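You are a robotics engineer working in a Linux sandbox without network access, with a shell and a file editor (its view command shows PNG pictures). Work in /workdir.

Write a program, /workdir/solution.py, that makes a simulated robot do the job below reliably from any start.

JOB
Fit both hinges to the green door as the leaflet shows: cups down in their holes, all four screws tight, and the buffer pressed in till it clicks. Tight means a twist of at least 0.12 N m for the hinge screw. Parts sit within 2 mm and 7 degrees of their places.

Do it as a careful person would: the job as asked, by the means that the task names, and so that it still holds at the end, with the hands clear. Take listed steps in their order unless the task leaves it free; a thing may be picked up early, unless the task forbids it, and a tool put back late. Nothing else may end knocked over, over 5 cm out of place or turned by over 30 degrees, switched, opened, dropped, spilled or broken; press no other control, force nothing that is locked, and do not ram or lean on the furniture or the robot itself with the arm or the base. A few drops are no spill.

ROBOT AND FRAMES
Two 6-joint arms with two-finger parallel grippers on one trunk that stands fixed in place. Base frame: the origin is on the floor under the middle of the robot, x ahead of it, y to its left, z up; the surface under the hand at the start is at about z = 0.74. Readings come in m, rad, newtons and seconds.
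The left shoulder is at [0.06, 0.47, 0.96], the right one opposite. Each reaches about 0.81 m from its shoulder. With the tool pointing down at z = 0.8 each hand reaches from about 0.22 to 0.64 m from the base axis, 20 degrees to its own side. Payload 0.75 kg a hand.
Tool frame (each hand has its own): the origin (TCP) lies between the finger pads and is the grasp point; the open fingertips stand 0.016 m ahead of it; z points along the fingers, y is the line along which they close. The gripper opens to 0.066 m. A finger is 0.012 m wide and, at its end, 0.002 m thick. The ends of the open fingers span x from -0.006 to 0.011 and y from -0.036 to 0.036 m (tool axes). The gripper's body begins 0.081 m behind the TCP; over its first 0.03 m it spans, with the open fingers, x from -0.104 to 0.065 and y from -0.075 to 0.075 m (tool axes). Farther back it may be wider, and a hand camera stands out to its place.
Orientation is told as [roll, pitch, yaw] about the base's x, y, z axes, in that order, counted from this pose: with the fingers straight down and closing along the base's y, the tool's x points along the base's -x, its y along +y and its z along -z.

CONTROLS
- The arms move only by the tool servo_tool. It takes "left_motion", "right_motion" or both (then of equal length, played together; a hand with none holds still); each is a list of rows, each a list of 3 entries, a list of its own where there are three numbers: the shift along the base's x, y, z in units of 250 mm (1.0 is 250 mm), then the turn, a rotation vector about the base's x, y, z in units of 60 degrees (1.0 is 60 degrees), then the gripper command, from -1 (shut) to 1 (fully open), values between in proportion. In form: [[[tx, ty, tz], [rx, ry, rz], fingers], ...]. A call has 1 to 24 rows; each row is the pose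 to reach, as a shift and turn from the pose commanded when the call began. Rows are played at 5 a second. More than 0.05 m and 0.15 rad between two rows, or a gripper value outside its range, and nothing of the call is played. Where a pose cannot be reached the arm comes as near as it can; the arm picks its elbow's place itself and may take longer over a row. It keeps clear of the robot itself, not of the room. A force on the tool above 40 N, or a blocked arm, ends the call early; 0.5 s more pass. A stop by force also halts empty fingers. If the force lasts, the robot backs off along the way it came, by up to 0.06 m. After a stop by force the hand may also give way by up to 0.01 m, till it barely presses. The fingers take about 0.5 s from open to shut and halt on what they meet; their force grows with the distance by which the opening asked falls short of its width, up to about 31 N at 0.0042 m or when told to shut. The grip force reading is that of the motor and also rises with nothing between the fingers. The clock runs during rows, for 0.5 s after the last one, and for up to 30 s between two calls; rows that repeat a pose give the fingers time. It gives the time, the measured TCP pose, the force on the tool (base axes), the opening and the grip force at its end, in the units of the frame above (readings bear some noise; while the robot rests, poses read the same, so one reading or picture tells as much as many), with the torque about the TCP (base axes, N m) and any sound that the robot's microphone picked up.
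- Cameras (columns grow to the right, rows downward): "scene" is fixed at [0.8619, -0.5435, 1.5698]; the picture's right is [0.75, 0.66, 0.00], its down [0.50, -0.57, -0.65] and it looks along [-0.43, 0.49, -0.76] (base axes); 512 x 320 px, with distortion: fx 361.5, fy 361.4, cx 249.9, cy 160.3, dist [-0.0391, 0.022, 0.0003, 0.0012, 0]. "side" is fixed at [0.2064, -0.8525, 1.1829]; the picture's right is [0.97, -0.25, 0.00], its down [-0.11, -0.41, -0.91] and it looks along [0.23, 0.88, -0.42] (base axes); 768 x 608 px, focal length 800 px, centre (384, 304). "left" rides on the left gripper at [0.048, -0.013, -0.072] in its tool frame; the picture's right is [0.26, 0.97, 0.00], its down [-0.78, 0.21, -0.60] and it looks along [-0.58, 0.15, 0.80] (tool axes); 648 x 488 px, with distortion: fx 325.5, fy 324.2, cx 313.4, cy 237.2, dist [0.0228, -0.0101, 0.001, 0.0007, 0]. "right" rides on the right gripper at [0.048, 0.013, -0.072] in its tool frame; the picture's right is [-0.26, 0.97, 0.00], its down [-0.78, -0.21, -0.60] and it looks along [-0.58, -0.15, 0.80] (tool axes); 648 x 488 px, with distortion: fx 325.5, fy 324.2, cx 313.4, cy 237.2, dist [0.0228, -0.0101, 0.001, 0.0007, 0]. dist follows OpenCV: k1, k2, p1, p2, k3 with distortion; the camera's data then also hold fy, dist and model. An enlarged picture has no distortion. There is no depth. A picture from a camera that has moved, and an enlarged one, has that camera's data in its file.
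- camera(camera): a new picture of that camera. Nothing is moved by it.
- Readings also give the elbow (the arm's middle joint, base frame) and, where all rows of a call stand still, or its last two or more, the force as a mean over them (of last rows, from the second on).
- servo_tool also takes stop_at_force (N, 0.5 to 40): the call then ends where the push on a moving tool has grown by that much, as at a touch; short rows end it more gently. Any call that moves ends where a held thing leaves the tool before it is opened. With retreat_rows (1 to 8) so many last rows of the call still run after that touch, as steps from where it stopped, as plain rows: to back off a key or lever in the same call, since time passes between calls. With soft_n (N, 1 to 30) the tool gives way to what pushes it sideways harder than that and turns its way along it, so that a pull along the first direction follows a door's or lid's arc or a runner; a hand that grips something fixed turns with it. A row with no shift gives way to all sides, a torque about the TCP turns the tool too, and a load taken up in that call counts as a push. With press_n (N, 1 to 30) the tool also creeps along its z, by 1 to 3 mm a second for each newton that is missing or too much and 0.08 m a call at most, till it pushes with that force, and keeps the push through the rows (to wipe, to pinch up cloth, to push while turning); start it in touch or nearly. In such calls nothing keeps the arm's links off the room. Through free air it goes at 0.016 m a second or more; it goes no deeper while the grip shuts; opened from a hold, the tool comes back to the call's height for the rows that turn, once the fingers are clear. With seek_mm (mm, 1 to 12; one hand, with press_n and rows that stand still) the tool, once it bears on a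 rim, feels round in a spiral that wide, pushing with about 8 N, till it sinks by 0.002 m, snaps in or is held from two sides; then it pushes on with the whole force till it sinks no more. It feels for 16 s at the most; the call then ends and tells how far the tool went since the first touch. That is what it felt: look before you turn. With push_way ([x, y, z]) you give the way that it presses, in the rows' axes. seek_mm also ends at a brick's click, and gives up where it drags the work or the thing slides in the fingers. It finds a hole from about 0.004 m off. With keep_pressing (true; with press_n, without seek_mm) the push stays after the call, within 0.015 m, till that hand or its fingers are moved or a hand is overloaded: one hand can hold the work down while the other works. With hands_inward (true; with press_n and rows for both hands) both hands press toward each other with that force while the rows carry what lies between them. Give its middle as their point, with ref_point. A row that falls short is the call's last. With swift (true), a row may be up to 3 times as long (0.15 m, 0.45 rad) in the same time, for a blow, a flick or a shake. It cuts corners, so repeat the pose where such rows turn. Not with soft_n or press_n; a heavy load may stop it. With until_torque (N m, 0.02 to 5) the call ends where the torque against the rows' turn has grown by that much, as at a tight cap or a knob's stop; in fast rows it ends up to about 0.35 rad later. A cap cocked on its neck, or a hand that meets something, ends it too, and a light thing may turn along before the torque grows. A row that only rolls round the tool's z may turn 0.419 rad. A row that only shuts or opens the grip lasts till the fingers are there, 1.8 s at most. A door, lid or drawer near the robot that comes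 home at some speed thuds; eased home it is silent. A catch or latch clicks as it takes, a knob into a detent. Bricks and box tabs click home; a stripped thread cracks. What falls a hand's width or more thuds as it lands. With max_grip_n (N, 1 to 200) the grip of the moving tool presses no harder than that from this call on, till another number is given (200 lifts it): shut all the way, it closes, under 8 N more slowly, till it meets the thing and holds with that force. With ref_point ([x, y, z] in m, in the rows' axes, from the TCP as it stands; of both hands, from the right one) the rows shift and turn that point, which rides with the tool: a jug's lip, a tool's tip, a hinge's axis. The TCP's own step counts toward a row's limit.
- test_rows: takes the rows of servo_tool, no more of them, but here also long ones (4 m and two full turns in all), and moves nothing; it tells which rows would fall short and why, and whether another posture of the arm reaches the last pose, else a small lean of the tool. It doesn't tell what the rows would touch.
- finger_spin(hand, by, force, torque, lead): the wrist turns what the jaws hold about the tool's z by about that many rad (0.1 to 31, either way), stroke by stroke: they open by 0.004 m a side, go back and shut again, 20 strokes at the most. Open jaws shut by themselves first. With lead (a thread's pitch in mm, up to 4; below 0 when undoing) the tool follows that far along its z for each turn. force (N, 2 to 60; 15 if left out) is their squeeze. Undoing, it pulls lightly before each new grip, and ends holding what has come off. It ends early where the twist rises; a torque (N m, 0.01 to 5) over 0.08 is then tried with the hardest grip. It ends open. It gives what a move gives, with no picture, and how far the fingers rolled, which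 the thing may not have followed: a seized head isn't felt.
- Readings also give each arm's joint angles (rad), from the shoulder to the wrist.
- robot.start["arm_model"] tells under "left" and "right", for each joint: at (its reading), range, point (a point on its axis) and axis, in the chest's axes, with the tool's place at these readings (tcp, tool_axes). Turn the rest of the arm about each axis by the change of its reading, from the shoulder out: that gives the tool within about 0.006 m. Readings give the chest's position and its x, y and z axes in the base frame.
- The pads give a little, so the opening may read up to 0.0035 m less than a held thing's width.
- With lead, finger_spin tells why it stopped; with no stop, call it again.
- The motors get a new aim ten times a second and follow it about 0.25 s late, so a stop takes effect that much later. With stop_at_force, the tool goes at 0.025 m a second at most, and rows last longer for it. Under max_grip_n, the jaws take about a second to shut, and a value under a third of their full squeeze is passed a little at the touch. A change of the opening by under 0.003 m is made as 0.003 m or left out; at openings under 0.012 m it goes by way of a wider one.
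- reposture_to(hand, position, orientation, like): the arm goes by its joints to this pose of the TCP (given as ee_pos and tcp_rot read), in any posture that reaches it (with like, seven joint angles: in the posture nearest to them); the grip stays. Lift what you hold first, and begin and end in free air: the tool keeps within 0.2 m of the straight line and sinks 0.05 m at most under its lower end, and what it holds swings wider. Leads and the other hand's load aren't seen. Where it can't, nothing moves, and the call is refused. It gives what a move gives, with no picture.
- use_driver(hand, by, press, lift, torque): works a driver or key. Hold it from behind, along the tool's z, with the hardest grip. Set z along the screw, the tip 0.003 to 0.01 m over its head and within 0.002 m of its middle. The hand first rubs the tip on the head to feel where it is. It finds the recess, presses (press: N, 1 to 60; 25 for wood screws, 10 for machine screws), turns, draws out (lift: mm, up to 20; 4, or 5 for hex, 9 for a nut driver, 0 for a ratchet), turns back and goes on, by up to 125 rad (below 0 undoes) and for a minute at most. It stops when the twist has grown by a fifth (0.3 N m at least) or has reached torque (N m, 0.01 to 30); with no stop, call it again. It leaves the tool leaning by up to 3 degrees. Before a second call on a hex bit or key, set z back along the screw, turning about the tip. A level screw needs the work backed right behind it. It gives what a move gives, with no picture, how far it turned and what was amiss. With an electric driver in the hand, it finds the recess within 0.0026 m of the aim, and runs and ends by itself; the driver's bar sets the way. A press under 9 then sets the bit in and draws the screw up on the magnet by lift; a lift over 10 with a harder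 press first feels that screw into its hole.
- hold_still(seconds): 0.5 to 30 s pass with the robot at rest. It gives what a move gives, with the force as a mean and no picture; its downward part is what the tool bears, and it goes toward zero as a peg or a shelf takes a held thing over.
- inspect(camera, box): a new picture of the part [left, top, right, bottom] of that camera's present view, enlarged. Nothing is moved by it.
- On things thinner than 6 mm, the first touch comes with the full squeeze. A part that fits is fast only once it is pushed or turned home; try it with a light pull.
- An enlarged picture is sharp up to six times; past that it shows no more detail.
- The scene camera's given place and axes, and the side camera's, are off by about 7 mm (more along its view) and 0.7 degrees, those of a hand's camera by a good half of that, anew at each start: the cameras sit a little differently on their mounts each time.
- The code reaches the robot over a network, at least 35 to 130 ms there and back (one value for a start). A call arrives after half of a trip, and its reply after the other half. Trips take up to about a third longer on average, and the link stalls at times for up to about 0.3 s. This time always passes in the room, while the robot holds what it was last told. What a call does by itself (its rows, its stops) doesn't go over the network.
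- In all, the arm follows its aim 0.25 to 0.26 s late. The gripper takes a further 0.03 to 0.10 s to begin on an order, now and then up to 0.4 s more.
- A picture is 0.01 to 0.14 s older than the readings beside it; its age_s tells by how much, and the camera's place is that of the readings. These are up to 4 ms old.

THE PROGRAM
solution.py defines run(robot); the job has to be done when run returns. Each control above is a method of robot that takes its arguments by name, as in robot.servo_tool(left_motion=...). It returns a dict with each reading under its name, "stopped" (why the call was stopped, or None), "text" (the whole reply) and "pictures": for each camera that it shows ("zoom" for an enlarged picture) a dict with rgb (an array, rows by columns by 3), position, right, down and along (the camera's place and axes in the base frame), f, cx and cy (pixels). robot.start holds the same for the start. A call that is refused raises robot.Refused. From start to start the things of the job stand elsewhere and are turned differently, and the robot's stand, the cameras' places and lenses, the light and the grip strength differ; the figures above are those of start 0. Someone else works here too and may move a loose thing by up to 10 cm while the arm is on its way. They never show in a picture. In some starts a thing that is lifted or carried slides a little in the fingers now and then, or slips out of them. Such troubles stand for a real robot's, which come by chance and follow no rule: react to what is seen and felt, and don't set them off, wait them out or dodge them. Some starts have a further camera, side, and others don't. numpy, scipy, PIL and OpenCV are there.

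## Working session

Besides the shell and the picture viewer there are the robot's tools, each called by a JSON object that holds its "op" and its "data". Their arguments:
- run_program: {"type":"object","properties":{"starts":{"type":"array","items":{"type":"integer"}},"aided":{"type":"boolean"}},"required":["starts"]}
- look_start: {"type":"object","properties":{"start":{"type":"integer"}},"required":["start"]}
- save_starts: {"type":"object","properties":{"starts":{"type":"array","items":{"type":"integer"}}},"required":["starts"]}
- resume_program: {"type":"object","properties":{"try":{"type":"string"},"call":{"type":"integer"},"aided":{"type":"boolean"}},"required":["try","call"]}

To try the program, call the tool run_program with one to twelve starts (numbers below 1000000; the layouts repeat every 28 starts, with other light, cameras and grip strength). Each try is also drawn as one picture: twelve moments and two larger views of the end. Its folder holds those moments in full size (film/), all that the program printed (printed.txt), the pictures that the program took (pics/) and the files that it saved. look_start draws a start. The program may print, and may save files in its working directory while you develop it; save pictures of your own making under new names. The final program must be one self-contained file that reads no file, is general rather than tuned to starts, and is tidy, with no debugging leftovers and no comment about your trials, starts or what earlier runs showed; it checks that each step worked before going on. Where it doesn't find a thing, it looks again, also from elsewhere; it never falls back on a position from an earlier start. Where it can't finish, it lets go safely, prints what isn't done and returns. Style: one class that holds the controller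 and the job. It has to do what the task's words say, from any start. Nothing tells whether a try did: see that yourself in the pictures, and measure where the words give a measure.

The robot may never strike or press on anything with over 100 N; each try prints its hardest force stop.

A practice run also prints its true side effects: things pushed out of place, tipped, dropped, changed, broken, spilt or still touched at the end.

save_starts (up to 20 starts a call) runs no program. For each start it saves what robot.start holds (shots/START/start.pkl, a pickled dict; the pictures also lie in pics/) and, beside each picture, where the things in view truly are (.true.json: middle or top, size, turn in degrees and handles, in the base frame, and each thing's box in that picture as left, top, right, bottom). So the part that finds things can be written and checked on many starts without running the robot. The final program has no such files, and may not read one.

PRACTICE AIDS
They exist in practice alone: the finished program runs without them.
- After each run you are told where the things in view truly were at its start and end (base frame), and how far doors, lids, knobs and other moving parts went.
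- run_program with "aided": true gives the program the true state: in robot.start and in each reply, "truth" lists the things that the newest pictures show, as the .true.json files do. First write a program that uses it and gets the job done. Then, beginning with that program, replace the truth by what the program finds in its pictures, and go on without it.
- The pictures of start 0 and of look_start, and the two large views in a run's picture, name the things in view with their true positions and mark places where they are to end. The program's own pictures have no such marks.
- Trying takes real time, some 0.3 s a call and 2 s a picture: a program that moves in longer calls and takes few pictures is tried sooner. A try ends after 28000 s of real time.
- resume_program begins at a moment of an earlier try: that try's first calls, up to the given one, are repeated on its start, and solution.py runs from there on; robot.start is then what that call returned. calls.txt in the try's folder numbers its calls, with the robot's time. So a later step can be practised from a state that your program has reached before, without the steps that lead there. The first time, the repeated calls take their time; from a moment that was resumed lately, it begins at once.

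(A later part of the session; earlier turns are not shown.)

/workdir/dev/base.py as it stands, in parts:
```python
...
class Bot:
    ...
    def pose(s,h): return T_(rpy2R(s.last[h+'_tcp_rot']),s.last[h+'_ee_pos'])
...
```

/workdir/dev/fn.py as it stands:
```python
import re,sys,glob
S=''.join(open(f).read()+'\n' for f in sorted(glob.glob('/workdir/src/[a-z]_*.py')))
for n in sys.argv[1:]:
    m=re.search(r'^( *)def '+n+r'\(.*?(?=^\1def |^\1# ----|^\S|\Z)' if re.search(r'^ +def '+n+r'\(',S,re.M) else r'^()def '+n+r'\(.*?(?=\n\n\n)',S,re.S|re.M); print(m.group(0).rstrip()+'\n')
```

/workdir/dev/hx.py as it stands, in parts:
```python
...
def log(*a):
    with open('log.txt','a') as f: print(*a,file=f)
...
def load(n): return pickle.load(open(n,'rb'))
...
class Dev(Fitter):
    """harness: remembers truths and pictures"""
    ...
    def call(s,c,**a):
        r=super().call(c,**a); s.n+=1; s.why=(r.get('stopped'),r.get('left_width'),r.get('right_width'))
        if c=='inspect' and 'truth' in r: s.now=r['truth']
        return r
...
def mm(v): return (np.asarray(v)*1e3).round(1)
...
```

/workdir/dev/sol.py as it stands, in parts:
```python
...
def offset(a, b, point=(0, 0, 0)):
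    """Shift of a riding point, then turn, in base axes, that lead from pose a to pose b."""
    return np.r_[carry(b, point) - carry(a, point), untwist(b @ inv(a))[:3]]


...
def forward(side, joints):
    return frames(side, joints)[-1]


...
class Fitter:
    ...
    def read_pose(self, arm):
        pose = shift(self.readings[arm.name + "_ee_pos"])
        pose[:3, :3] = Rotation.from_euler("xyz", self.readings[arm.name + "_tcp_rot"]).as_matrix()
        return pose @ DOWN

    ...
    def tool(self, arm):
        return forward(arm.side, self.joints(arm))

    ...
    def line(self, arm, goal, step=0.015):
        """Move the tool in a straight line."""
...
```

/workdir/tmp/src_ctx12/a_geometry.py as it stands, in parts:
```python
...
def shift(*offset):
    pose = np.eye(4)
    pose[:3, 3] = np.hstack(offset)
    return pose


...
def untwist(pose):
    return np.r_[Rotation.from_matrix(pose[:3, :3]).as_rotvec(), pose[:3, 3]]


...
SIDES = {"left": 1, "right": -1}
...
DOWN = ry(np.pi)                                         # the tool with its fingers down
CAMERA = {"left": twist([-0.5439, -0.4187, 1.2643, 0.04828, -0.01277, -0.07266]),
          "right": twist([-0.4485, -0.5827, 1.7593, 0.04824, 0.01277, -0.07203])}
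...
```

```bash
cd /workdir; sed -n 100,108p src/a_geometry.py; python - <<'E'
import sys; sys.path.insert(0,'/workdir/dev')
from hx import *
for s in range(28):
    try: S=load(f'/workdir/shots/{s}/start.pkl')
    except Exception as e: print(s,e); continue
    o=[]
    for n in SIDES:
        T=shift(S[n+'_ee_pos']); T[:3,:3]=Rotation.from_euler('xyz',S[n+'_tcp_rot']).as_matrix(); T=T@DOWN
        d=S['pictures'][n]; C=shift(d['position']); u,_,v=np.linalg.svd(np.array([d['right'],d['down'],d['along']]).T); C[:3,:3]=u@v
        x=untwist(inv(T)@C@inv(CAMERA[n])); o+=[mm(x[3:]),mm(x[:3])]
    print(s,*o)
E
sed -n '/def calibrate/,/def survey/p' src/e_look.py | head -120
```

```text
GIVE = np.array([3, 3.05, 2.8, 5, 5, 5]) * 1e-3          # rad per N m at each joint
PARKED = np.array([0.1, -0.9, 2.3, 0.0, 1.3, 0.0])
DOWN = ry(np.pi)                                         # the tool with its fingers down
CAMERA = {"left": twist([-0.5439, -0.4187, 1.2643, 0.04828, -0.01277, -0.07266]),
          "right": twist([-0.4485, -0.5827, 1.7593, 0.04824, 0.01277, -0.07203])}
OPEN, PAD = 0.066, 0.0035                                # widest opening; pads' middle in x
BODY = [(shift(-0.03, 0, 0.805), np.array([0.22, 0.66, 0.035]))] + [
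    (shift(0.06, y, 0.9), np.array([0.08, 0.08, 0.1])) for y in (-0.47, 0.47)]

0 [ 0.6 -0.1 -0. ] [ 1.7  0.4 -0.5] [-0.1  0.8 -0.2] [ 1.5  0.6 -0.9]
1 [ 0.2  0.7 -0.1] [0.3 0.9 0.1] [-0.6 -0.1  0. ] [-0.4 -0.2  0.2]
2 [ 0.3 -0.2  0.1] [ 0.1 -0.3 -1.3] [0.1 0.6 0.2] [ 0.4 -0.2 -0. ]
3 [1.  0.2 0.5] [0.1 0.5 1.1] [-0.4  0.1  0.1] [0.  0.4 0.1]
4 [ 0.1 -0.8 -0.1] [ 0.  -0.2  1.8] [ 0.3  0.2 -0.1] [-0.6 -1.2  0.4]
5 [ 0.1  0.6 -0.5] [ 0.1  0.5 -0.7] [-0.6 -0.2 -0. ] [-1.4 -0.8 -0.6]
6 [ 0.4 -0.5 -0.2] [-0.   1.   0.5] [ 0.2  0.7 -0.1] [-0.4  0.3  0.7]
7 [ 0.2  0.1 -0.1] [-1.6 -1.5 -1.3] [-0.4  0.4 -0.1] [-1.9 -1.8 -1.4]
8 [ 0.1 -0.8 -0. ] [ 0.2 -0.  -0.5] [ 0.5  0.3 -0.1] [ 0.1 -0.4 -1.3]
9 [ 0.5 -0.   0.1] [0.9 0.5 1.3] [-0.2  0.4 -0.1] [ 0.2 -0.7  1.4]
10 [ 0.6 -0.1 -0.1] [0.4 0.4 0.2] [ 0.3  0.5 -0.1] [0.2 1.6 1.2]
11 [-0.6 -0.1 -0.1] [1.2 0.4 0.4] [ 0.3 -0.5  0. ] [ 0.3  0.6 -0.8]
12 [-0.4  0.   0.1] [ 0.4 -0.6 -1. ] [-0.1 -0.7  0.1] [ 1.4  0.  -1. ]
13 [-0.1 -0.7 -0.2] [-0.2  1.1  0.7] [0.8 0.5 0.3] [ 0.7  0.1 -0.1]
14 [-0.1 -0.5 -0.3] [-2.3  0.6 -0.9] [ 0.8 -0.   0. ] [-2.7 -0.  -0.4]
15 [-0.8  0.5  1.9] [-0.5  0.7 -0.2] [ 0.3  0.3 -0.2] [-0.7  0.9 -1.1]
16 [-0.3  0.5 -0. ] [-1.2 -0.6  0.1] [-0.2 -0.5  0.1] [-1.3  1.1 -0.3]
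17 [-0.  -0.4  0.1] [-1.1 -1.4  0.7] [ 0.   0.4 -0. ] [ 0.2 -0.5  0.2]
18 [ 0.1  0.4 -0. ] [ 0.2 -0.7  0. ] [-0.6  0.1 -0.1] [ 0.4 -0.   0.8]
19 [-0.4 -0.5 -0.1] [-0.6  0.1 -0.6] [ 0.9 -0.4  0.4] [ 0.3 -1.   0.4]
20 [-0.5  0.1 -0.1] [-0.8  0.2 -0.1] [ 0.3 -0.4 -0. ] [-0.2  0.9 -0.3]
21 [0.6 0.5 0.1] [0.1 1.1 0.2] [-0.   0.1  0. ] [0.5 2.3 1. ]
22 [-0.3 -0.1 -0.1] [ 0.2 -1.4 -0.7] [ 0.2 -0.4  0. ] [ 0.2 -0.7 -1.6]
23 [-0.2  0.1 -0.3] [-0.  -1.3  1.3] [-0.3 -0.5 -0.2] [-0.3 -2.   0.3]
24 [-0.2  0.3 -0.2] [1.3 0.6 0.5] [-0.4 -0.5 -0.1] [0.4 1.1 0.8]
25 [-0.3 -0.1 -0.2] [0.7 0.2 0.7] [ 0.2 -0.4  0.1] [1.1 1.2 1.8]
26 [-0.1  0.3 -0.2] [0.8 0.3 0.2] [-0.5 -0.4  0.2] [ 0.2 -0.2  1.1]
27 [-0.4  0.6  0. ] [ 0.3 -1.5 -0.8] [-0.7 -0.6 -0.1] [ 1.4 -1.2 -0.2]
    def calibrate(self, passes):
        """Fit the joints' bias, the cameras' mounts and the door's pose to all views of the door."""
        spread_of = np.r_[0.02, 0.008, 0.012, 0.05, 0.03, 0.04, [0.005] * 3, [0.004] * 3]
        slop = np.diag(np.repeat([0.002, 0.0005], 3) ** 2)
        for windows in passes:
            sights = []
            for k, arm in enumerate(self.arms):
                for view in arm.views:
                    fit = track(view, DOOR, self.door.pose, np.repeat([0.04, 0.012], 3), windows, view.pose)
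                    if fit.count > 60 and fit.score > 0.35:
                        values, vectors = np.linalg.eigh(fit.information @ inv(np.eye(6) + slop @ fit.information))
                        sights.append((k, view.read, inv(fit.pose) @ view.pose,
                                       (vectors * np.sqrt(np.maximum(values, 0))).T))
            if any(sum(sight[0] == k for sight in sights) < 2 for k in (0, 1)):
                raise RuntimeError("the door's edges are not seen well enough")

            def door(x):
                return shift(x[24:26], TABLE + BOARD) @ rz(x[26])

            def misses(x):
                rows = []
                for k, read, camera, weights in sights:
                    arm, own = self.arms[k], x[12 * k:12 * k + 12]
                    eye = forward(arm.side, read + own[:6]) @ twist(own[6:]) @ CAMERA[arm.name]
                    miss = weights @ untwist(inv(eye) @ door(x) @ camera)
                    size = miss @ miss / 9 + 1e-9
                    rows.append(miss * np.sqrt(np.log1p(size) / size))
                return np.concatenate(rows + [x[:12] / spread_of, x[12:24] / spread_of])

            guess = np.hstack([np.r_[arm.bias, untwist(arm.mount)] for arm in self.arms]
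                              + [self.door.pose[:2, 3], heading(self.door.pose)])
            x = least_squares(misses, guess, x_scale=0.01, ftol=1e-4).x
            self.door.pose = door(x)
            for arm, own in zip(self.arms, (x[:12], x[12:24])):
                arm.bias, arm.mount = own[:6], twist(own[6:])
                for view in arm.views:
                    self.place_picture(arm, view)

    def first_sight(self):
        """From the views taken so far: the table's colour, the door, and a first calibration."""
        for arm in self.arms:
            arm.tint = table_tint(arm.views, [arm.side])
            for view in arm.views:
                view.tint = arm.tint
        score, pose = stamp(self.views(), "green",
                            *face((-0.13, -0.1985, BOARD), (0.13, 0.1985, BOARD)), circle(72)[:36] - np.pi / 2)
        if score < 0.3:
            raise RuntimeError("the door is not in sight")
        self.door = new(DOOR, pose @ shift(0, 0, BOARD))
        self.calibrate([(50, 35, 20, 10, 5, 3), (16, 8, 4, 2), (5, 3, 1.5)])
        self.table = self.door.pose

    def level(self, points, margin=0.0):
        """Height of the surface under points (x, y), with the door and the blocks taken wider by a margin."""
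        height = np.full(np.shape(points)[:-1], TABLE)
        for thing in [self.door, *self.things]:
            if thing.kind.flat:
                local = (points - thing.pose[:2, 3]) @ thing.pose[:2, :2]
                height[(abs(local) < thing.kind.corners.max(0)[:2] + margin).all(-1)] = TABLE + BOARD
                for well in thing.kind.wells:
                    height[norm(local - well[:2], axis=-1) < CUP_RADIUS - margin] -= CUP_DEPTH
        return height

    def gap(self, kind, pose):
        """How far a pose floats over the surface, or below zero, how far it is sunk into it."""
        points = carry(pose, kind.points)
        least, most = ((points[:, 2] - self.level(points[:, :2], margin)).min() for margin in (0.006, -0.006))
        return np.clip(0, least, most)

    def ground(self, picture, kind, pose):
        """The pose slid along its line of sight until it touches the surface."""
        middle = carry(pose, kind.middle)
        return shift(on_level(picture, project(picture, middle), middle[2] - self.gap(kind, pose)) - middle) @ pose

    def suspects(self, kind, pictures, but=None):
        """Places that look like a thing of this kind and hold nothing known, with their merits."""
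        points = np.dstack([PLAN, self.level(PLAN) + kind.size / 7])
        tall = [planes for thing in self.things if thing.kind is LEAFLET for planes in solids(LEAFLET, thing.pose)]
        pixels = [project(picture, points) for picture in pictures]
        seen = [sample(unhindered(picture), at) * ~hidden(points.reshape(-1, 3), picture.pose[:3, 3], tall).reshape(at.shape[:2])
                for picture, at in zip(pictures, pixels)]
        merit = sum(weight * sample(likeness(picture, kind, self.door.pose), at)
                    for picture, at, weight in zip(pictures, pixels, seen)) / (sum(seen) + 0.3)
        around = np.ones((int(kind.size / CELL / 3) * 2 + 5,) * 2)
        peaks = (merit > 0.05) & (merit == cv2.dilate(merit, around)) & self.on_table(points)
        points, merit = points[peaks], merit[peaks]
        for thing in self.things:
            if thing is not but and not thing.kind.flat and not (kind is SCREW and thing.kind is HINGE):
                for pose, half in thing.kind.boxes:
                    merit *= box_distance(points, thing.pose @ pose, half) > 0.008
        return [(merit[i], points[i]) for i in np.argsort(-merit) if merit[i] > 0]

    def on_table(self, points):
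        """Whether points are over the table, and not over the leaflet's foot."""
        x, y, _ = np.moveaxis(carry(inv(self.table), points), -1, 0)
        free = (x > -0.2) & (x < 0.45) & (abs(y) < 0.59)
        for thing in self.things:
            if thing.kind is LEAFLET:
                x, y, _ = np.moveaxis(carry(inv(thing.pose), points), -1, 0)
                free &= (x < 0.01) | (abs(y) > 0.2)
        return free

    def follow_edges(self, picture, thing, kind, pose, doubt, windows):
        """Track a thing in a picture, with regard to what may stand before it."""
        others = [(other.kind, other.pose) for other in [self.door, *self.things] if other is not thing
                  and other.kind.size > 0.05 and not other.lost and norm(other.pose[:2, 3] - pose[:2, 3]) < 0.3]
        fit = track(picture, kind, pose, doubt, windows, others=others)
        if thing.kind is DRIVER:
            fit.score *= is_orange(picture, fit.pose)
        return fit

    def best_fit(self, picture, thing, poses, loose=1.0):
        """The best fit to a picture from some first guesses, as a score and a pose.

        A usual way of resting is preferred, and a pose that floats or sinks counts for less.
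        """
        kind = thing.kind
        windows = np.array([3, 2, 1.3, 0.8, 0.6]) * kind.reach

        def fits(poses, tilt, height):
```

```bash
cd /workdir; cat dev/exp_whole.py; cat solution.py; cat > dev/exp.py <<'E'
from hx import *
def run(robot):
    F=Dev(robot)
    def delta(n,d):
        T=F.read_pose(F.arms[n=='right']); C=shift(d['position']); u,_,v=np.linalg.svd(np.array([d['right'],d['down'],d['along']]).T); C[:3,:3]=u@v
        x=offset(T,C@inv(CAMERA[n])); y=untwist(inv(T)@C@inv(CAMERA[n])); return 'base',(x[:3]*1e3).round(2),(x[3:]*1e3).round(2),'tool',(y[3:]*1e3).round(2),(y[:3]*1e3).round(2)
    for n in SIDES: log('start',n,*delta(n,robot.start['pictures'][n]))
    log({k:v for k,v in robot.start['pictures']['right'].items() if k!='rgb'})
    r=F.call('inspect',camera='right',box=[0,0,648,488]); log([k for k in r]); log(r['text'][:600]); log({k:v for k,v in r['pictures']['zoom'].items() if k!='rgb'})
    arm=F.arms[1]
    for k,(ax,a) in enumerate(((rz,0),(rz,.8),(rz,.8),(ry,-.6),(rz,-1.6),(rx,.5))):
        T=F.tool(arm); p=shift(T[:3,3])
        try: F.line(arm,p@ax(a)@inv(p)@T@shift(0,0,0.002))
        except RuntimeError as e: log(e)
        for j in range(2):
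            r=F.call('inspect',camera='right',box=[0,0,648,488]); log(k,F.readings['right_ee_pos'],F.readings['right_tcp_rot'],*delta('right',r['pictures']['zoom']))
        F.call('hold_still',seconds=0.5); log('  still',F.readings['right_ee_pos'],F.readings['right_tcp_rot'])
E
```

```text
from hx import *
def run(robot):
    F=Trace(robot)
    try: F.run()
    except Exception: log(traceback.format_exc()[-1200:])
    log('END',[s[0] for s in F.pending()],F.n,'calls','real %.0f'%(time.time()-F.t0),F.readings['t'],'cpu %.0f'%time.process_time(),'rss',__import__('resource').getrusage(0).ru_maxrss//1024); F.flush(); F.dump()
import sys; sys.path.insert(0,'/workdir/dev')
exec(open('/workdir/dev/exp.py').read())
```

{"op": "run_program", "data": {"starts": [174,159], "aided": true}}

```text
start 174: the program ran to its end; ended at 28 s after 26 calls; force stops 0; side effects: none; picture: runs/063_start174/film.png
truly, at the start (base frame, m): concealed hinge middle [0.468, 0.26, 0.786], turned -94.0 degrees; concealed hinge middle [0.624, 0.382, 0.763], turned -35.0 degrees; hinge screw middle [0.346, -0.353, 0.744], turned 119.0 degrees; hinge screw middle [0.666, -0.303, 0.744], turned -62.0 degrees; hinge screw middle [0.414, -0.284, 0.744], turned -88.0 degrees; door buffer middle [0.341, -0.427, 0.748], turned -60.0 degrees; electric cross screwdriver middle [0.571, -0.39, 0.899], turned -82.0 degrees; way bar (green end pushed in: it drives in; red: o middle [0.566, -0.39, 0.848], slid to 0.005 (shut -0.005, open 0.005); cross screwdriver middle [0.583, -0.472, 0.841], turned -82.0 degrees; electric cross screwdriver shaft middle [0.572, -0.389, 0.795], turned to -0.0 degrees (shut 0.0, open 360.0); screw block middle [0.445, -0.35, 0.749], turned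 -90.0 degrees; tool block middle [0.578, -0.432, 0.775], turned -82.0 degrees; wall unit door middle [0.505, -0.05, 0.749], turned -90.0 degrees; hinge block middle [0.591, 0.249, 0.749], turned -86.0 degrees
truly, at the end (base frame, m): concealed hinge middle [0.468, 0.26, 0.786], turned -94.0 degrees; concealed hinge middle [0.624, 0.382, 0.763], turned -35.0 degrees; hinge screw middle [0.346, -0.353, 0.744], turned 119.0 degrees; hinge screw middle [0.666, -0.303, 0.744], turned -62.0 degrees; hinge screw middle [0.414, -0.284, 0.744], turned -88.0 degrees; door buffer middle [0.341, -0.427, 0.748], turned -60.0 degrees; electric cross screwdriver middle [0.571, -0.39, 0.899], turned -82.0 degrees; way bar (green end pushed in: it drives in; red: o middle [0.566, -0.39, 0.848], slid to 0.005 (shut -0.005, open 0.005); cross screwdriver middle [0.583, -0.472, 0.841], turned -82.0 degrees; electric cross screwdriver shaft middle [0.572, -0.389, 0.795], turned to -0.0 degrees (shut 0.0, open 360.0); screw block middle [0.445, -0.35, 0.749], turned -90.0 degrees; tool block middle [0.578, -0.432, 0.775], turned -82.0 degrees; wall unit door middle [0.505, -0.05, 0.749], turned -90.0 degrees; hinge block middle [0.591, 0.249, 0.749], turned -86.0 degrees
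truly, parts that move: way bar (green end pushed in: it drives in; red: o slides from -5 (shut) to 5 (open) mm: 5 at the start, 5 to 5 on the way, 5 at the end; electric cross screwdriver shaft turns from 0 (shut) to 360 (open) degrees: -0 at the start, -0 to -0 on the way, -0 at the end

start 159: the program ran to its end; ended at 30 s after 26 calls; force stops 0; side effects: none; picture: runs/063_start159/film.png
truly, at the start (base frame, m): concealed hinge middle [0.375, 0.362, 0.763], turned 101.0 degrees; concealed hinge middle [0.703, 0.292, 0.783], turned -132.0 degrees; hinge screw middle [0.4, -0.225, 0.744], turned 102.0 degrees; hinge screw middle [0.399, -0.096, 0.744], turned -107.0 degrees; hinge screw middle [0.413, -0.394, 0.744], turned 146.0 degrees; hinge screw middle [0.598, -0.3, 0.744], turned -115.0 degrees; door buffer middle [0.57, -0.238, 0.748], turned -54.0 degrees; screw block middle [0.495, -0.3, 0.749], turned -90.0 degrees; wall unit door middle [0.555, 0.0, 0.749], turned -90.0 degrees; hinge block middle [0.509, 0.297, 0.749], turned -91.0 degrees; electric cross screwdriver middle [0.744, -0.284, 0.899], turned -85.0 degrees; way bar (green end pushed in: it drives in; red: o middle [0.739, -0.285, 0.848], slid to 0.005 (shut -0.005, open 0.005); cross screwdriver middle [0.752, -0.368, 0.841], turned -85.0 degrees; electric cross screwdriver shaft middle [0.745, -0.284, 0.795], turned to -0.0 degrees (shut 0.0, open 360.0); tool block middle [0.748, -0.327, 0.775], turned -85.0 degrees
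truly, at the end (base frame, m): concealed hinge middle [0.375, 0.362, 0.763], turned 101.0 degrees; concealed hinge middle [0.703, 0.292, 0.783], turned -132.0 degrees; hinge screw middle [0.4, -0.225, 0.744], turned 102.0 degrees; hinge screw middle [0.399, -0.096, 0.744], turned -107.0 degrees; hinge screw middle [0.413, -0.394, 0.744], turned 146.0 degrees; hinge screw middle [0.598, -0.3, 0.744], turned -115.0 degrees; door buffer middle [0.57, -0.238, 0.748], turned -54.0 degrees; screw block middle [0.495, -0.3, 0.749], turned -90.0 degrees; wall unit door middle [0.555, 0.0, 0.749], turned -90.0 degrees; hinge block middle [0.509, 0.297, 0.749], turned -91.0 degrees; electric cross screwdriver middle [0.744, -0.284, 0.899], turned -85.0 degrees; way bar (green end pushed in: it drives in; red: o middle [0.739, -0.285, 0.848], slid to 0.005 (shut -0.005, open 0.005); cross screwdriver middle [0.752, -0.368, 0.841], turned -85.0 degrees; electric cross screwdriver shaft middle [0.745, -0.284, 0.795], turned to -0.0 degrees (shut 0.0, open 360.0); tool block middle [0.748, -0.327, 0.775], turned -85.0 degrees
truly, parts that move: way bar (green end pushed in: it drives in; red: o slides from -5 (shut) to 5 (open) mm: 5 at the start, 5 to 5 on the way, 5 at the end; electric cross screwdriver shaft turns from 0 (shut) to 360 (open) degrees: -0 at the start, -0 to -0 on the way, -0 at the end
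```

```bash
cd /workdir; cut -c1-420 runs/063_start174/log.txt; grep -v "^{\|^\[" runs/063_start159/log.txt | cut -c1-220
```

```text
start left base [-0.34  0.1  -0.16] [ 0.35 -0.24  0.12] tool [0.34 0.09 0.16] [-0.35 -0.23 -0.13]
start right base [ 3.55 -0.72 -4.92] [ 1.23  1.08 -0.72] tool [-3.63 -0.7   4.86] [-1.25  1.08  0.69]
{'position': array([ 0.39, -0.35,  1.06]), 'right': array([ 0.25,  0.97, -0.01]), 'down': array([ 0.79, -0.2 ,  0.58]), 'along': array([ 0.56, -0.16, -0.81]), 'f': 325.5, 'cx': 313.4, 'cy': 237.2, 'fy': 324.2, 'dist': array([ 0.02, -0.01,  0.  ,  0.  ,  0.  ]), 'model': 'radial', 'age_s': 0.035}
['stopped', 'text', '1.00 times; it has an f, cx and cy of its own', 'truth', 'pictures']
1.00 times; it has an f, cx and cy of its own
{'position': array([ 0.39, -0.35,  1.06]), 'right': array([ 0.25,  0.97, -0.01]), 'down': array([ 0.79, -0.2 ,  0.58]), 'along': array([ 0.56, -0.16, -0.81]), 'f': 327.0, 'cx': 314.0, 'cy': 237.5, 'age_s': 0.048}
0 [0.4331, -0.3582, 0.9929] [-0.005, 0.016, 0.002] base [ 3.6  -0.67 -4.89] [ 0.07  1.34 -0.84] tool [-3.68 -0.65  4.84] [-0.09  1.35  0.83]
0 [0.4331, -0.3582, 0.9929] [-0.005, 0.016, 0.002] base [ 3.6  -0.67 -4.89] [ 0.07  1.34 -0.84] tool [-3.68 -0.65  4.84] [-0.09  1.35  0.83]
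  still [0.4331, -0.3582, 0.9928] [-0.005, 0.018, 0.002]
1 [0.4343, -0.3592, 0.9916] [-0.007, 0.018, 0.792] base [ 3.31  1.93 -4.85] [ 1.67 -0.1   0.48] tool [-3.79 -0.97  4.79] [-1.09 -1.26 -0.49]
1 [0.4343, -0.3592, 0.9916] [-0.007, 0.018, 0.792] base [ 3.31  1.93 -4.85] [ 1.71 -0.1   0.51] tool [-3.79 -0.97  4.79] [-1.12 -1.29 -0.52]
  still [0.4341, -0.3592, 0.9915] [-0.007, 0.018, 0.792]
2 [0.4363, -0.3592, 0.9882] [-0.009, 0.021, 1.585] base [ 1.44  3.61 -4.81] [ 0.09  0.37 -0.33] tool [-3.69 -1.45  4.75] [-0.38 -0.09  0.33]
2 [0.4363, -0.3592, 0.9882] [-0.009, 0.021, 1.585] base [ 1.44  3.61 -4.81] [ 0.09  0.37 -0.29] tool [-3.69 -1.45  4.75] [-0.38 -0.09  0.28]
  still [0.4362, -0.3592, 0.9881] [-0.009, 0.021, 1.585]
3 [0.4385, -0.3598, 0.9843] [-0.604, 0.032, 1.564] base [ 3.56  3.12 -3.31] [ 1.01  0.13 -0.63] tool [-3.25 -1.09  4.65] [-0.16 -0.47  1.09]
3 [0.4385, -0.3598, 0.9843] [-0.604, 0.032, 1.564] base [ 3.55  3.12 -3.32] [ 0.91  0.15 -0.59] tool [-3.25 -1.08  4.65] [-0.18 -0.42  1.  ]
  still [0.4384, -0.3598, 0.9843] [-0.604, 0.032, 1.564]
4 [0.4358, -0.3598, 0.9845] [-0.602, 0.038, -0.028] base [ 3.97 -3.14 -3.68] [0.47 0.55 0.55] tool [-4.19 -0.5   4.62] [-0.43  0.15 -0.78]
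4 [0.4358, -0.3598, 0.9845] [-0.602, 0.038, -0.028] base [ 3.97 -3.14 -3.68] [0.47 0.58 0.52] tool [-4.19 -0.5   4.62] [-0.43  0.19 -0.78]
  still [0.4359, -0.3598, 0.9845] [-0.602, 0.037, -0.028]
5 [0.4372, -0.3582, 0.979] [-0.105, 0.054, -0.012] base [ 3.39 -1.39 -4.92] [ 0.53  0.26 -1.19] tool [-3.66 -0.85  4.84] [-0.59  0.38  1.12]
5 [0.4372, -0.3582, 0.979] [-0.105, 0.054, -0.012] base [ 3.39 -1.39 -4.92] [ 0.53  0.26 -1.19] tool [-3.66 -0.85  4.84] [-0.59  0.38  1.12]
  still [0.4371, -0.3582, 0.979] [-0.105, 0.054, -0.012]
start left base [-0.06 -0.61  0.23] [-0.38 -0.14  0.15] tool [ 0.06 -0.6  -0.24] [ 0.38 -0.14 -0.15]
start right base [-0.4   0.26  0.14] [-0.35  0.36  0.11] tool [ 0.4   0.26 -0.14] [ 0.35  0.36 -0.11]
1.00 times; it has an f, cx and cy of its own
0 [0.3817, -0.2589, 0.9949] [-0.009, 0.011, 0.004] base [-0.96 -0.23  0.09] [ 0.36 -0.72 -0.52] tool [ 0.96 -0.22 -0.08] [-0.37 -0.72  0.52]
0 [0.3817, -0.2589, 0.9949] [-0.009, 0.011, 0.004] base [-0.96 -0.23  0.09] [ 0.36 -0.72 -0.52] tool [ 0.96 -0.22 -0.08] [-0.37 -0.72  0.52]
  still [0.3816, -0.259, 0.9947] [-0.009, 0.011, 0.004]
1 [0.3833, -0.2591, 0.9939] [-0.01, 0.007, 0.798] base [-0.53  0.13 -0.23] [-1.45 -1.04 -0.53] tool [0.27 0.47 0.22] [1.76 0.32 0.54]
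1 [0.3833, -0.2591, 0.9939] [-0.01, 0.007, 0.798] base [-0.53  0.13 -0.23] [-1.51 -1.01 -0.49] tool [0.28 0.47 0.23] [1.77 0.38 0.5 ]
  still [0.3831, -0.2591, 0.9936] [-0.01, 0.007, 0.798]
2 [0.3847, -0.2588, 0.9892] [-0.014, 0.009, 1.588] base [-0.79 -0.17  0.06] [-1.5  -0.37  1.58] tool [ 0.15  0.79 -0.07] [ 0.36  1.49 -1.6 ]
2 [0.3847, -0.2588, 0.9892] [-0.014, 0.009, 1.588] base [-0.9  -0.18  0.04] [-1.75 -0.29  1.66] tool [ 0.17  0.9  -0.06] [ 0.28  1.73 -1.69]
  still [0.3845, -0.259, 0.9893] [-0.014, 0.01, 1.59]
3 [0.3885, -0.2599, 0.9855] [-0.614, 0.025, 1.574] base [-0.73  0.18 -0.04] [-1.   -2.09  0.66] tool [-0.19  0.62 -0.39] [ 2.11  0.47 -1.07]
3 [0.3885, -0.2599, 0.9855] [-0.614, 0.025, 1.574] base [-0.73  0.18 -0.04] [-1.17 -2.27  0.7 ] tool [-0.18  0.62 -0.39] [ 2.28  0.6  -1.2 ]
  still [0.3884, -0.2599, 0.9855] [-0.616, 0.026, 1.574]
4 [0.3856, -0.2604, 0.9857] [-0.615, 0.029, -0.012] base [-0.68  0.55 -0.01] [ 0.63  0.73 -0.85] tool [ 0.69  0.46 -0.29] [-0.65  1.08  0.25]
4 [0.3856, -0.2604, 0.9857] [-0.615, 0.029, -0.012] base [-0.68  0.55 -0.01] [ 0.68  0.65 -0.84] tool [ 0.68  0.46 -0.29] [-0.7   1.01  0.29]
  still [0.3858, -0.2604, 0.9858] [-0.615, 0.029, -0.012]
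5 [0.3856, -0.2574, 0.9806] [-0.12, 0.031, -0.002] base [-0.65  0.13  0.01] [0.   0.9  0.52] tool [ 0.65  0.13 -0.01] [ 0.01  0.83 -0.62]
5 [0.3856, -0.2574, 0.9806] [-0.12, 0.031, -0.002] base [-0.65  0.03 -0.09] [0.   0.93 0.52] tool [0.65 0.04 0.1 ] [ 0.01  0.86 -0.63]
  still [0.3855, -0.2576, 0.9805] [-0.12, 0.033, -0.002]
```

```bash
cd /workdir; cat > dev/t24.py <<'E'
import sys; sys.path.insert(0,'/workdir/dev')
from hx import *
R=[]
for run in sorted(glob.glob('/workdir/runs/05[4-9]*')+glob.glob('/workdir/runs/06[012]*')):
    try: S=load(run+'/state.pkl')
    except Exception: continue
    D={d[-1]:d for d in S.dabs}; rows={'left':[],'right':[]}
    for f in sorted(glob.glob(run+'/p[0-9]*.pkl')):
        p=load(f)
        if p.n-1 in D and D[p.n-1][0]==p.arm:
            d=D[p.n-1]; T=forward(SIDES[p.arm],d[8]); rows[p.arm].append((offset(T,p.tool)[:3],p.pose[:3,2],d[4],d[9]))
    o=[]
    for n,r in rows.items():
        if len(r)<5: o.append('-'); continue
        A=np.vstack([np.c_[np.eye(3)[:,:2],x[1]] for x in r]); b=np.hstack([x[0] for x in r])
        x=np.linalg.lstsq(A,b,rcond=None)[0]; res=(b-A@x).reshape(-1,3); o.append(mm(x)); R+=[(norm(e),x[2],x[3]) for e,x in zip(res,r)]
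    print(run.split('/')[-1],*o)
e=np.array([r[0] for r in R])*1e3; print(len(e),np.percentile(e,[50,75,90,95,99,100]).round(2))
print(sorted(((round(r[0]*1e3,1),r[1],r[2]) for r in R),key=lambda r:-r[0])[:15])
E
python dev/t24.py
```

```text
054_start47 [ 0.4  0.2 -0.1] [-0.3 -0.7  0.4]
054_start49 [-0.3 -0.1 -0.3] [-0.5  0.7  0.4]
054_start50 [ 0.8 -0.  -0.3] [-0.  -0.7 -0. ]
054_start51 [-0.3 -0.4  0.2] [-0.8  0.4  0.1]
055_start52 [ 0.7  0.2 -0.2] [-0.2 -0.5  0.1]
055_start54 [ 0.4  0.2 -0.3] [ 0.1 -0.7  0.3]
055_start55 [ 0.5  0.5 -0.1] [ 0.2 -0.8  0.1]
055_start79 [ 0.2 -0.3  0.1] [-0.7 -0.   0. ]
056_start58 [0.4 0.1 0. ] [-0.6 -0.7  0.4]
056_start64 [ 0.5 -0.2  0. ] [-0.6 -0.5  0.1]
056_start76 [ 0.4 -0.8 -0.1] [-1.  -0.2  0. ]
056_start81 [ 0.7 -0.  -0.7] [-1.9 -0.5  2.2]
057_start56 [-0.2 -0.2 -0.1] [-0.5  0.6  0.2]
057_start62 - [-1.1 -0.7  0.4]
057_start66 [ 0.6 -0.5 -0.2] -
057_start69 [ 0.4  0.4 -0.1] [ 0.4 -0.6  0. ]
057_start71 [ 0.1 -0.5 -0.1] [-0.7  0.   0.2]
058_start109 [ 0.5 -0.6 -0.1] [-0.9 -0.3  0.1]
058_start73 [-0.2  0.2  0. ] [0.1 0.1 0. ]
058_start84 - -
058_start94 [ 0.4  0.5 -0.2] -
058_start97 [ 0.  -0.3 -0. ] [-0.6  0.2 -0.1]
059_start109 - -
059_start74 [0.3 0.1 0.1] [-0.1 -0.8 -0. ]
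059_start75 [ 0.1 -0.4 -0.1] [-0.5  0.2 -0.1]
059_start84 [ 0.5 -0.7 -0.2] [-1.7 -0.3  0.7]
059_start97 [ 0.  -0.2  0. ] [-0.8  0.1  0.2]
060_start102 [ 0.9  0.2 -0.3] [-0.3 -0.8 -0. ]
060_start122 [-0.1 -0.5  0. ] -
060_start157 [ 0.7  0.5 -0.4] [-0.1 -0.7  0.4]
060_start72 [-0.3  0.2 -0.3] [0.2 0.4 0.1]
060_start90 [-0.1 -0.4 -0.3] [-0.6  0.6  0.3]
061_start103 [-0.   0.3 -0.3] [-0.2  0.2  0.5]
061_start131 - -
061_start135 [ 0.3  0.4 -0.2] [ 0.4 -0.4  0.1]
061_start140 [-0.   0.4  0. ] [-0.   0.1  0.2]
061_start150 - -
061_start165 [ 0.3 -0.7 -0.4] [-0.7  0.3 -0.2]
062_start132 [ 0.8 -0.3 -0.3] [-0.7 -0.6  0. ]
062_start159 [ 0.2 -0.7 -0. ] [-0.9  0.1  0.2]
062_start174 [-0.2  0.4  0.1] [0.6 0.2 5.6]
062_start178 - -
062_start193 - [-0.5  0.6  1.6]
062_start92 - -
1246 [0.28 0.4  0.51 0.59 0.83 2.04]
[(np.float64(2.0), 0.0013, 'screw'), (np.float64(1.4), 0.0013, 'screw'), (np.float64(1.3), 0, 'screw'), (np.float64(1.2), 0.0013, 'screw'), (np.float64(1.1), 0.0013, 'screw'), (np.float64(1.1), 0, 'screw'), (np.float64(1.0), 0, 'screw'), (np.float64(1.0), 0.003, 'screw'), (np.float64(1.0), 0.0013, 'screw'), (np.float64(1.0), 0.0013, 'screw'), (np.float64(0.9), 0, 'screw'), (np.float64(0.9), 0, 'driver'), (np.float64(0.8), 0, 'screw'), (np.float64(0.8), 0.007, 'hinge'), (np.float64(0.8), 0.003, 'screw')]
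```

```bash
cd /workdir; python dev/fn.py offset twist hand_balls; grep -n "read_pose\|arm.lens" src/*.py | cut -c1-170; sed -n 44,50p src/e_look.py; cat dev/ed.py
```

```text
def offset(a, b, point=(0, 0, 0)):
    """Shift of a riding point, then turn, in base axes, that lead from pose a to pose b."""
    return np.r_[carry(b, point) - carry(a, point), untwist(b @ inv(a))[:3]]

def twist(x):
    """Pose from a rotation vector and a shift."""
    return shift(x[3:]) @ turn(x[:3])

def hand_balls(opening):
    """Spheres (x, y, z, radius) in the tool frame that cover the fingers, gripper and camera."""
    balls = [[tip + (root - tip) * f, s * (opening / 2 + 0.001 + 0.016 * f), 0.015 - 0.069 * f, 0.0002 + 0.0145 * f]
             for s in (1, -1) for tip, root in ((-0.001, -0.02), (0.008, 0.021))
             for f in (0, 0.07, 0.15, 0.25, 0.38, 0.52, 0.68, 0.85, 1)]
    balls += [[x, s * (opening / 2 + 0.017), -0.069, 0.019] for x in (-0.01, 0.01) for s in (1, -1)]
    balls += [[x, y, -0.09, 0.023] for x in (-0.007, 0.007) for y in np.linspace(-0.064, 0.064, 8)]
    balls += [[0.052, y, -0.086, 0.021] for y in (-0.013, 0.013)]
    balls += [[x, y, z, 0.024] for x, z in ((-0.098, -0.117), (-0.076, -0.128), (-0.052, -0.128))
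              for y in (-0.01, 0.01)]
    return np.array(balls + [[-0.008, 0, -0.118, 0.035], [0, 0, -0.155, 0.037], [0, 0, -0.195, 0.039]])

src/d_motion.py:29:    def read_pose(self, arm):
src/d_motion.py:39:        error = offset(forward(arm.side, joints), self.read_pose(arm)) * weights
src/d_motion.py:82:            arm.command = self.read_pose(arm)
src/d_motion.py:157:            arm.command = self.read_pose(arm) if arm.jolted else pose
src/e_look.py:13:        rows, columns = arm.lens["rgb"].shape[:2]
src/e_look.py:19:            middle = np.array([x, y]) / z * arm.lens["f"] + [arm.lens["cx"], arm.lens["cy"]]
src/e_look.py:20:            width = np.clip(arm.lens["f"] * size / z * columns / rows, columns / 6, columns)
        lines = spread(looks, np.outer(np.arange(0.012, distance, 0.012), -UP))
        for box in self.obstacles(but, self.unseen):
            extra += 2 * (box_distance(lines, *box).min(1) < 0.002)
        sight = inv(arm.mount @ CAMERA[arm.name] @ rx(7 * DEG) @ shift(0, 0, distance))
        tools = looks[:, None] @ np.array([rz(angle) @ sight for angle in circle(16)])
        joints, cost = self.postures(arm, tools[:, :, None], hand_balls(OPEN), self.obstacles(), (0.015, 0.04))
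        cost += extra[:, None] + (0 if roll is None else 0.5 * abs(joints[:, :, 0, 5] - roll))
def sub(path, old, new, count=1):
    path='/workdir/src/'+path.removesuffix('.py')+'.py' if not path.startswith('/') else path
    s=open(path).read()
    assert s.count(old)>=1, (path, old)
    open(path,'w').write(s.replace(old,new,count))
def redef(path, name, new):
    "replace a method or function (by name) with new text"
    import re
    path=path if path.startswith('/') else '/workdir/src/'+path.removesuffix('.py')+'.py'; L=open(path).read().split('\n')
    i=next(k for k,l in enumerate(L) if re.match(r'\s*def '+name+r'\(',l)); ind=len(L[i])-len(L[i].lstrip())
    j=i+1
    while j<len(L) and (not L[j].strip() or len(L[j])-len(L[j].lstrip())>ind): j+=1
    while not L[j-1].strip(): j-=1
    open(path,'w').write('\n'.join(L[:i]+(new.strip('\n').split('\n') if new.strip() else [])+L[j+(not new.strip()):]))
```

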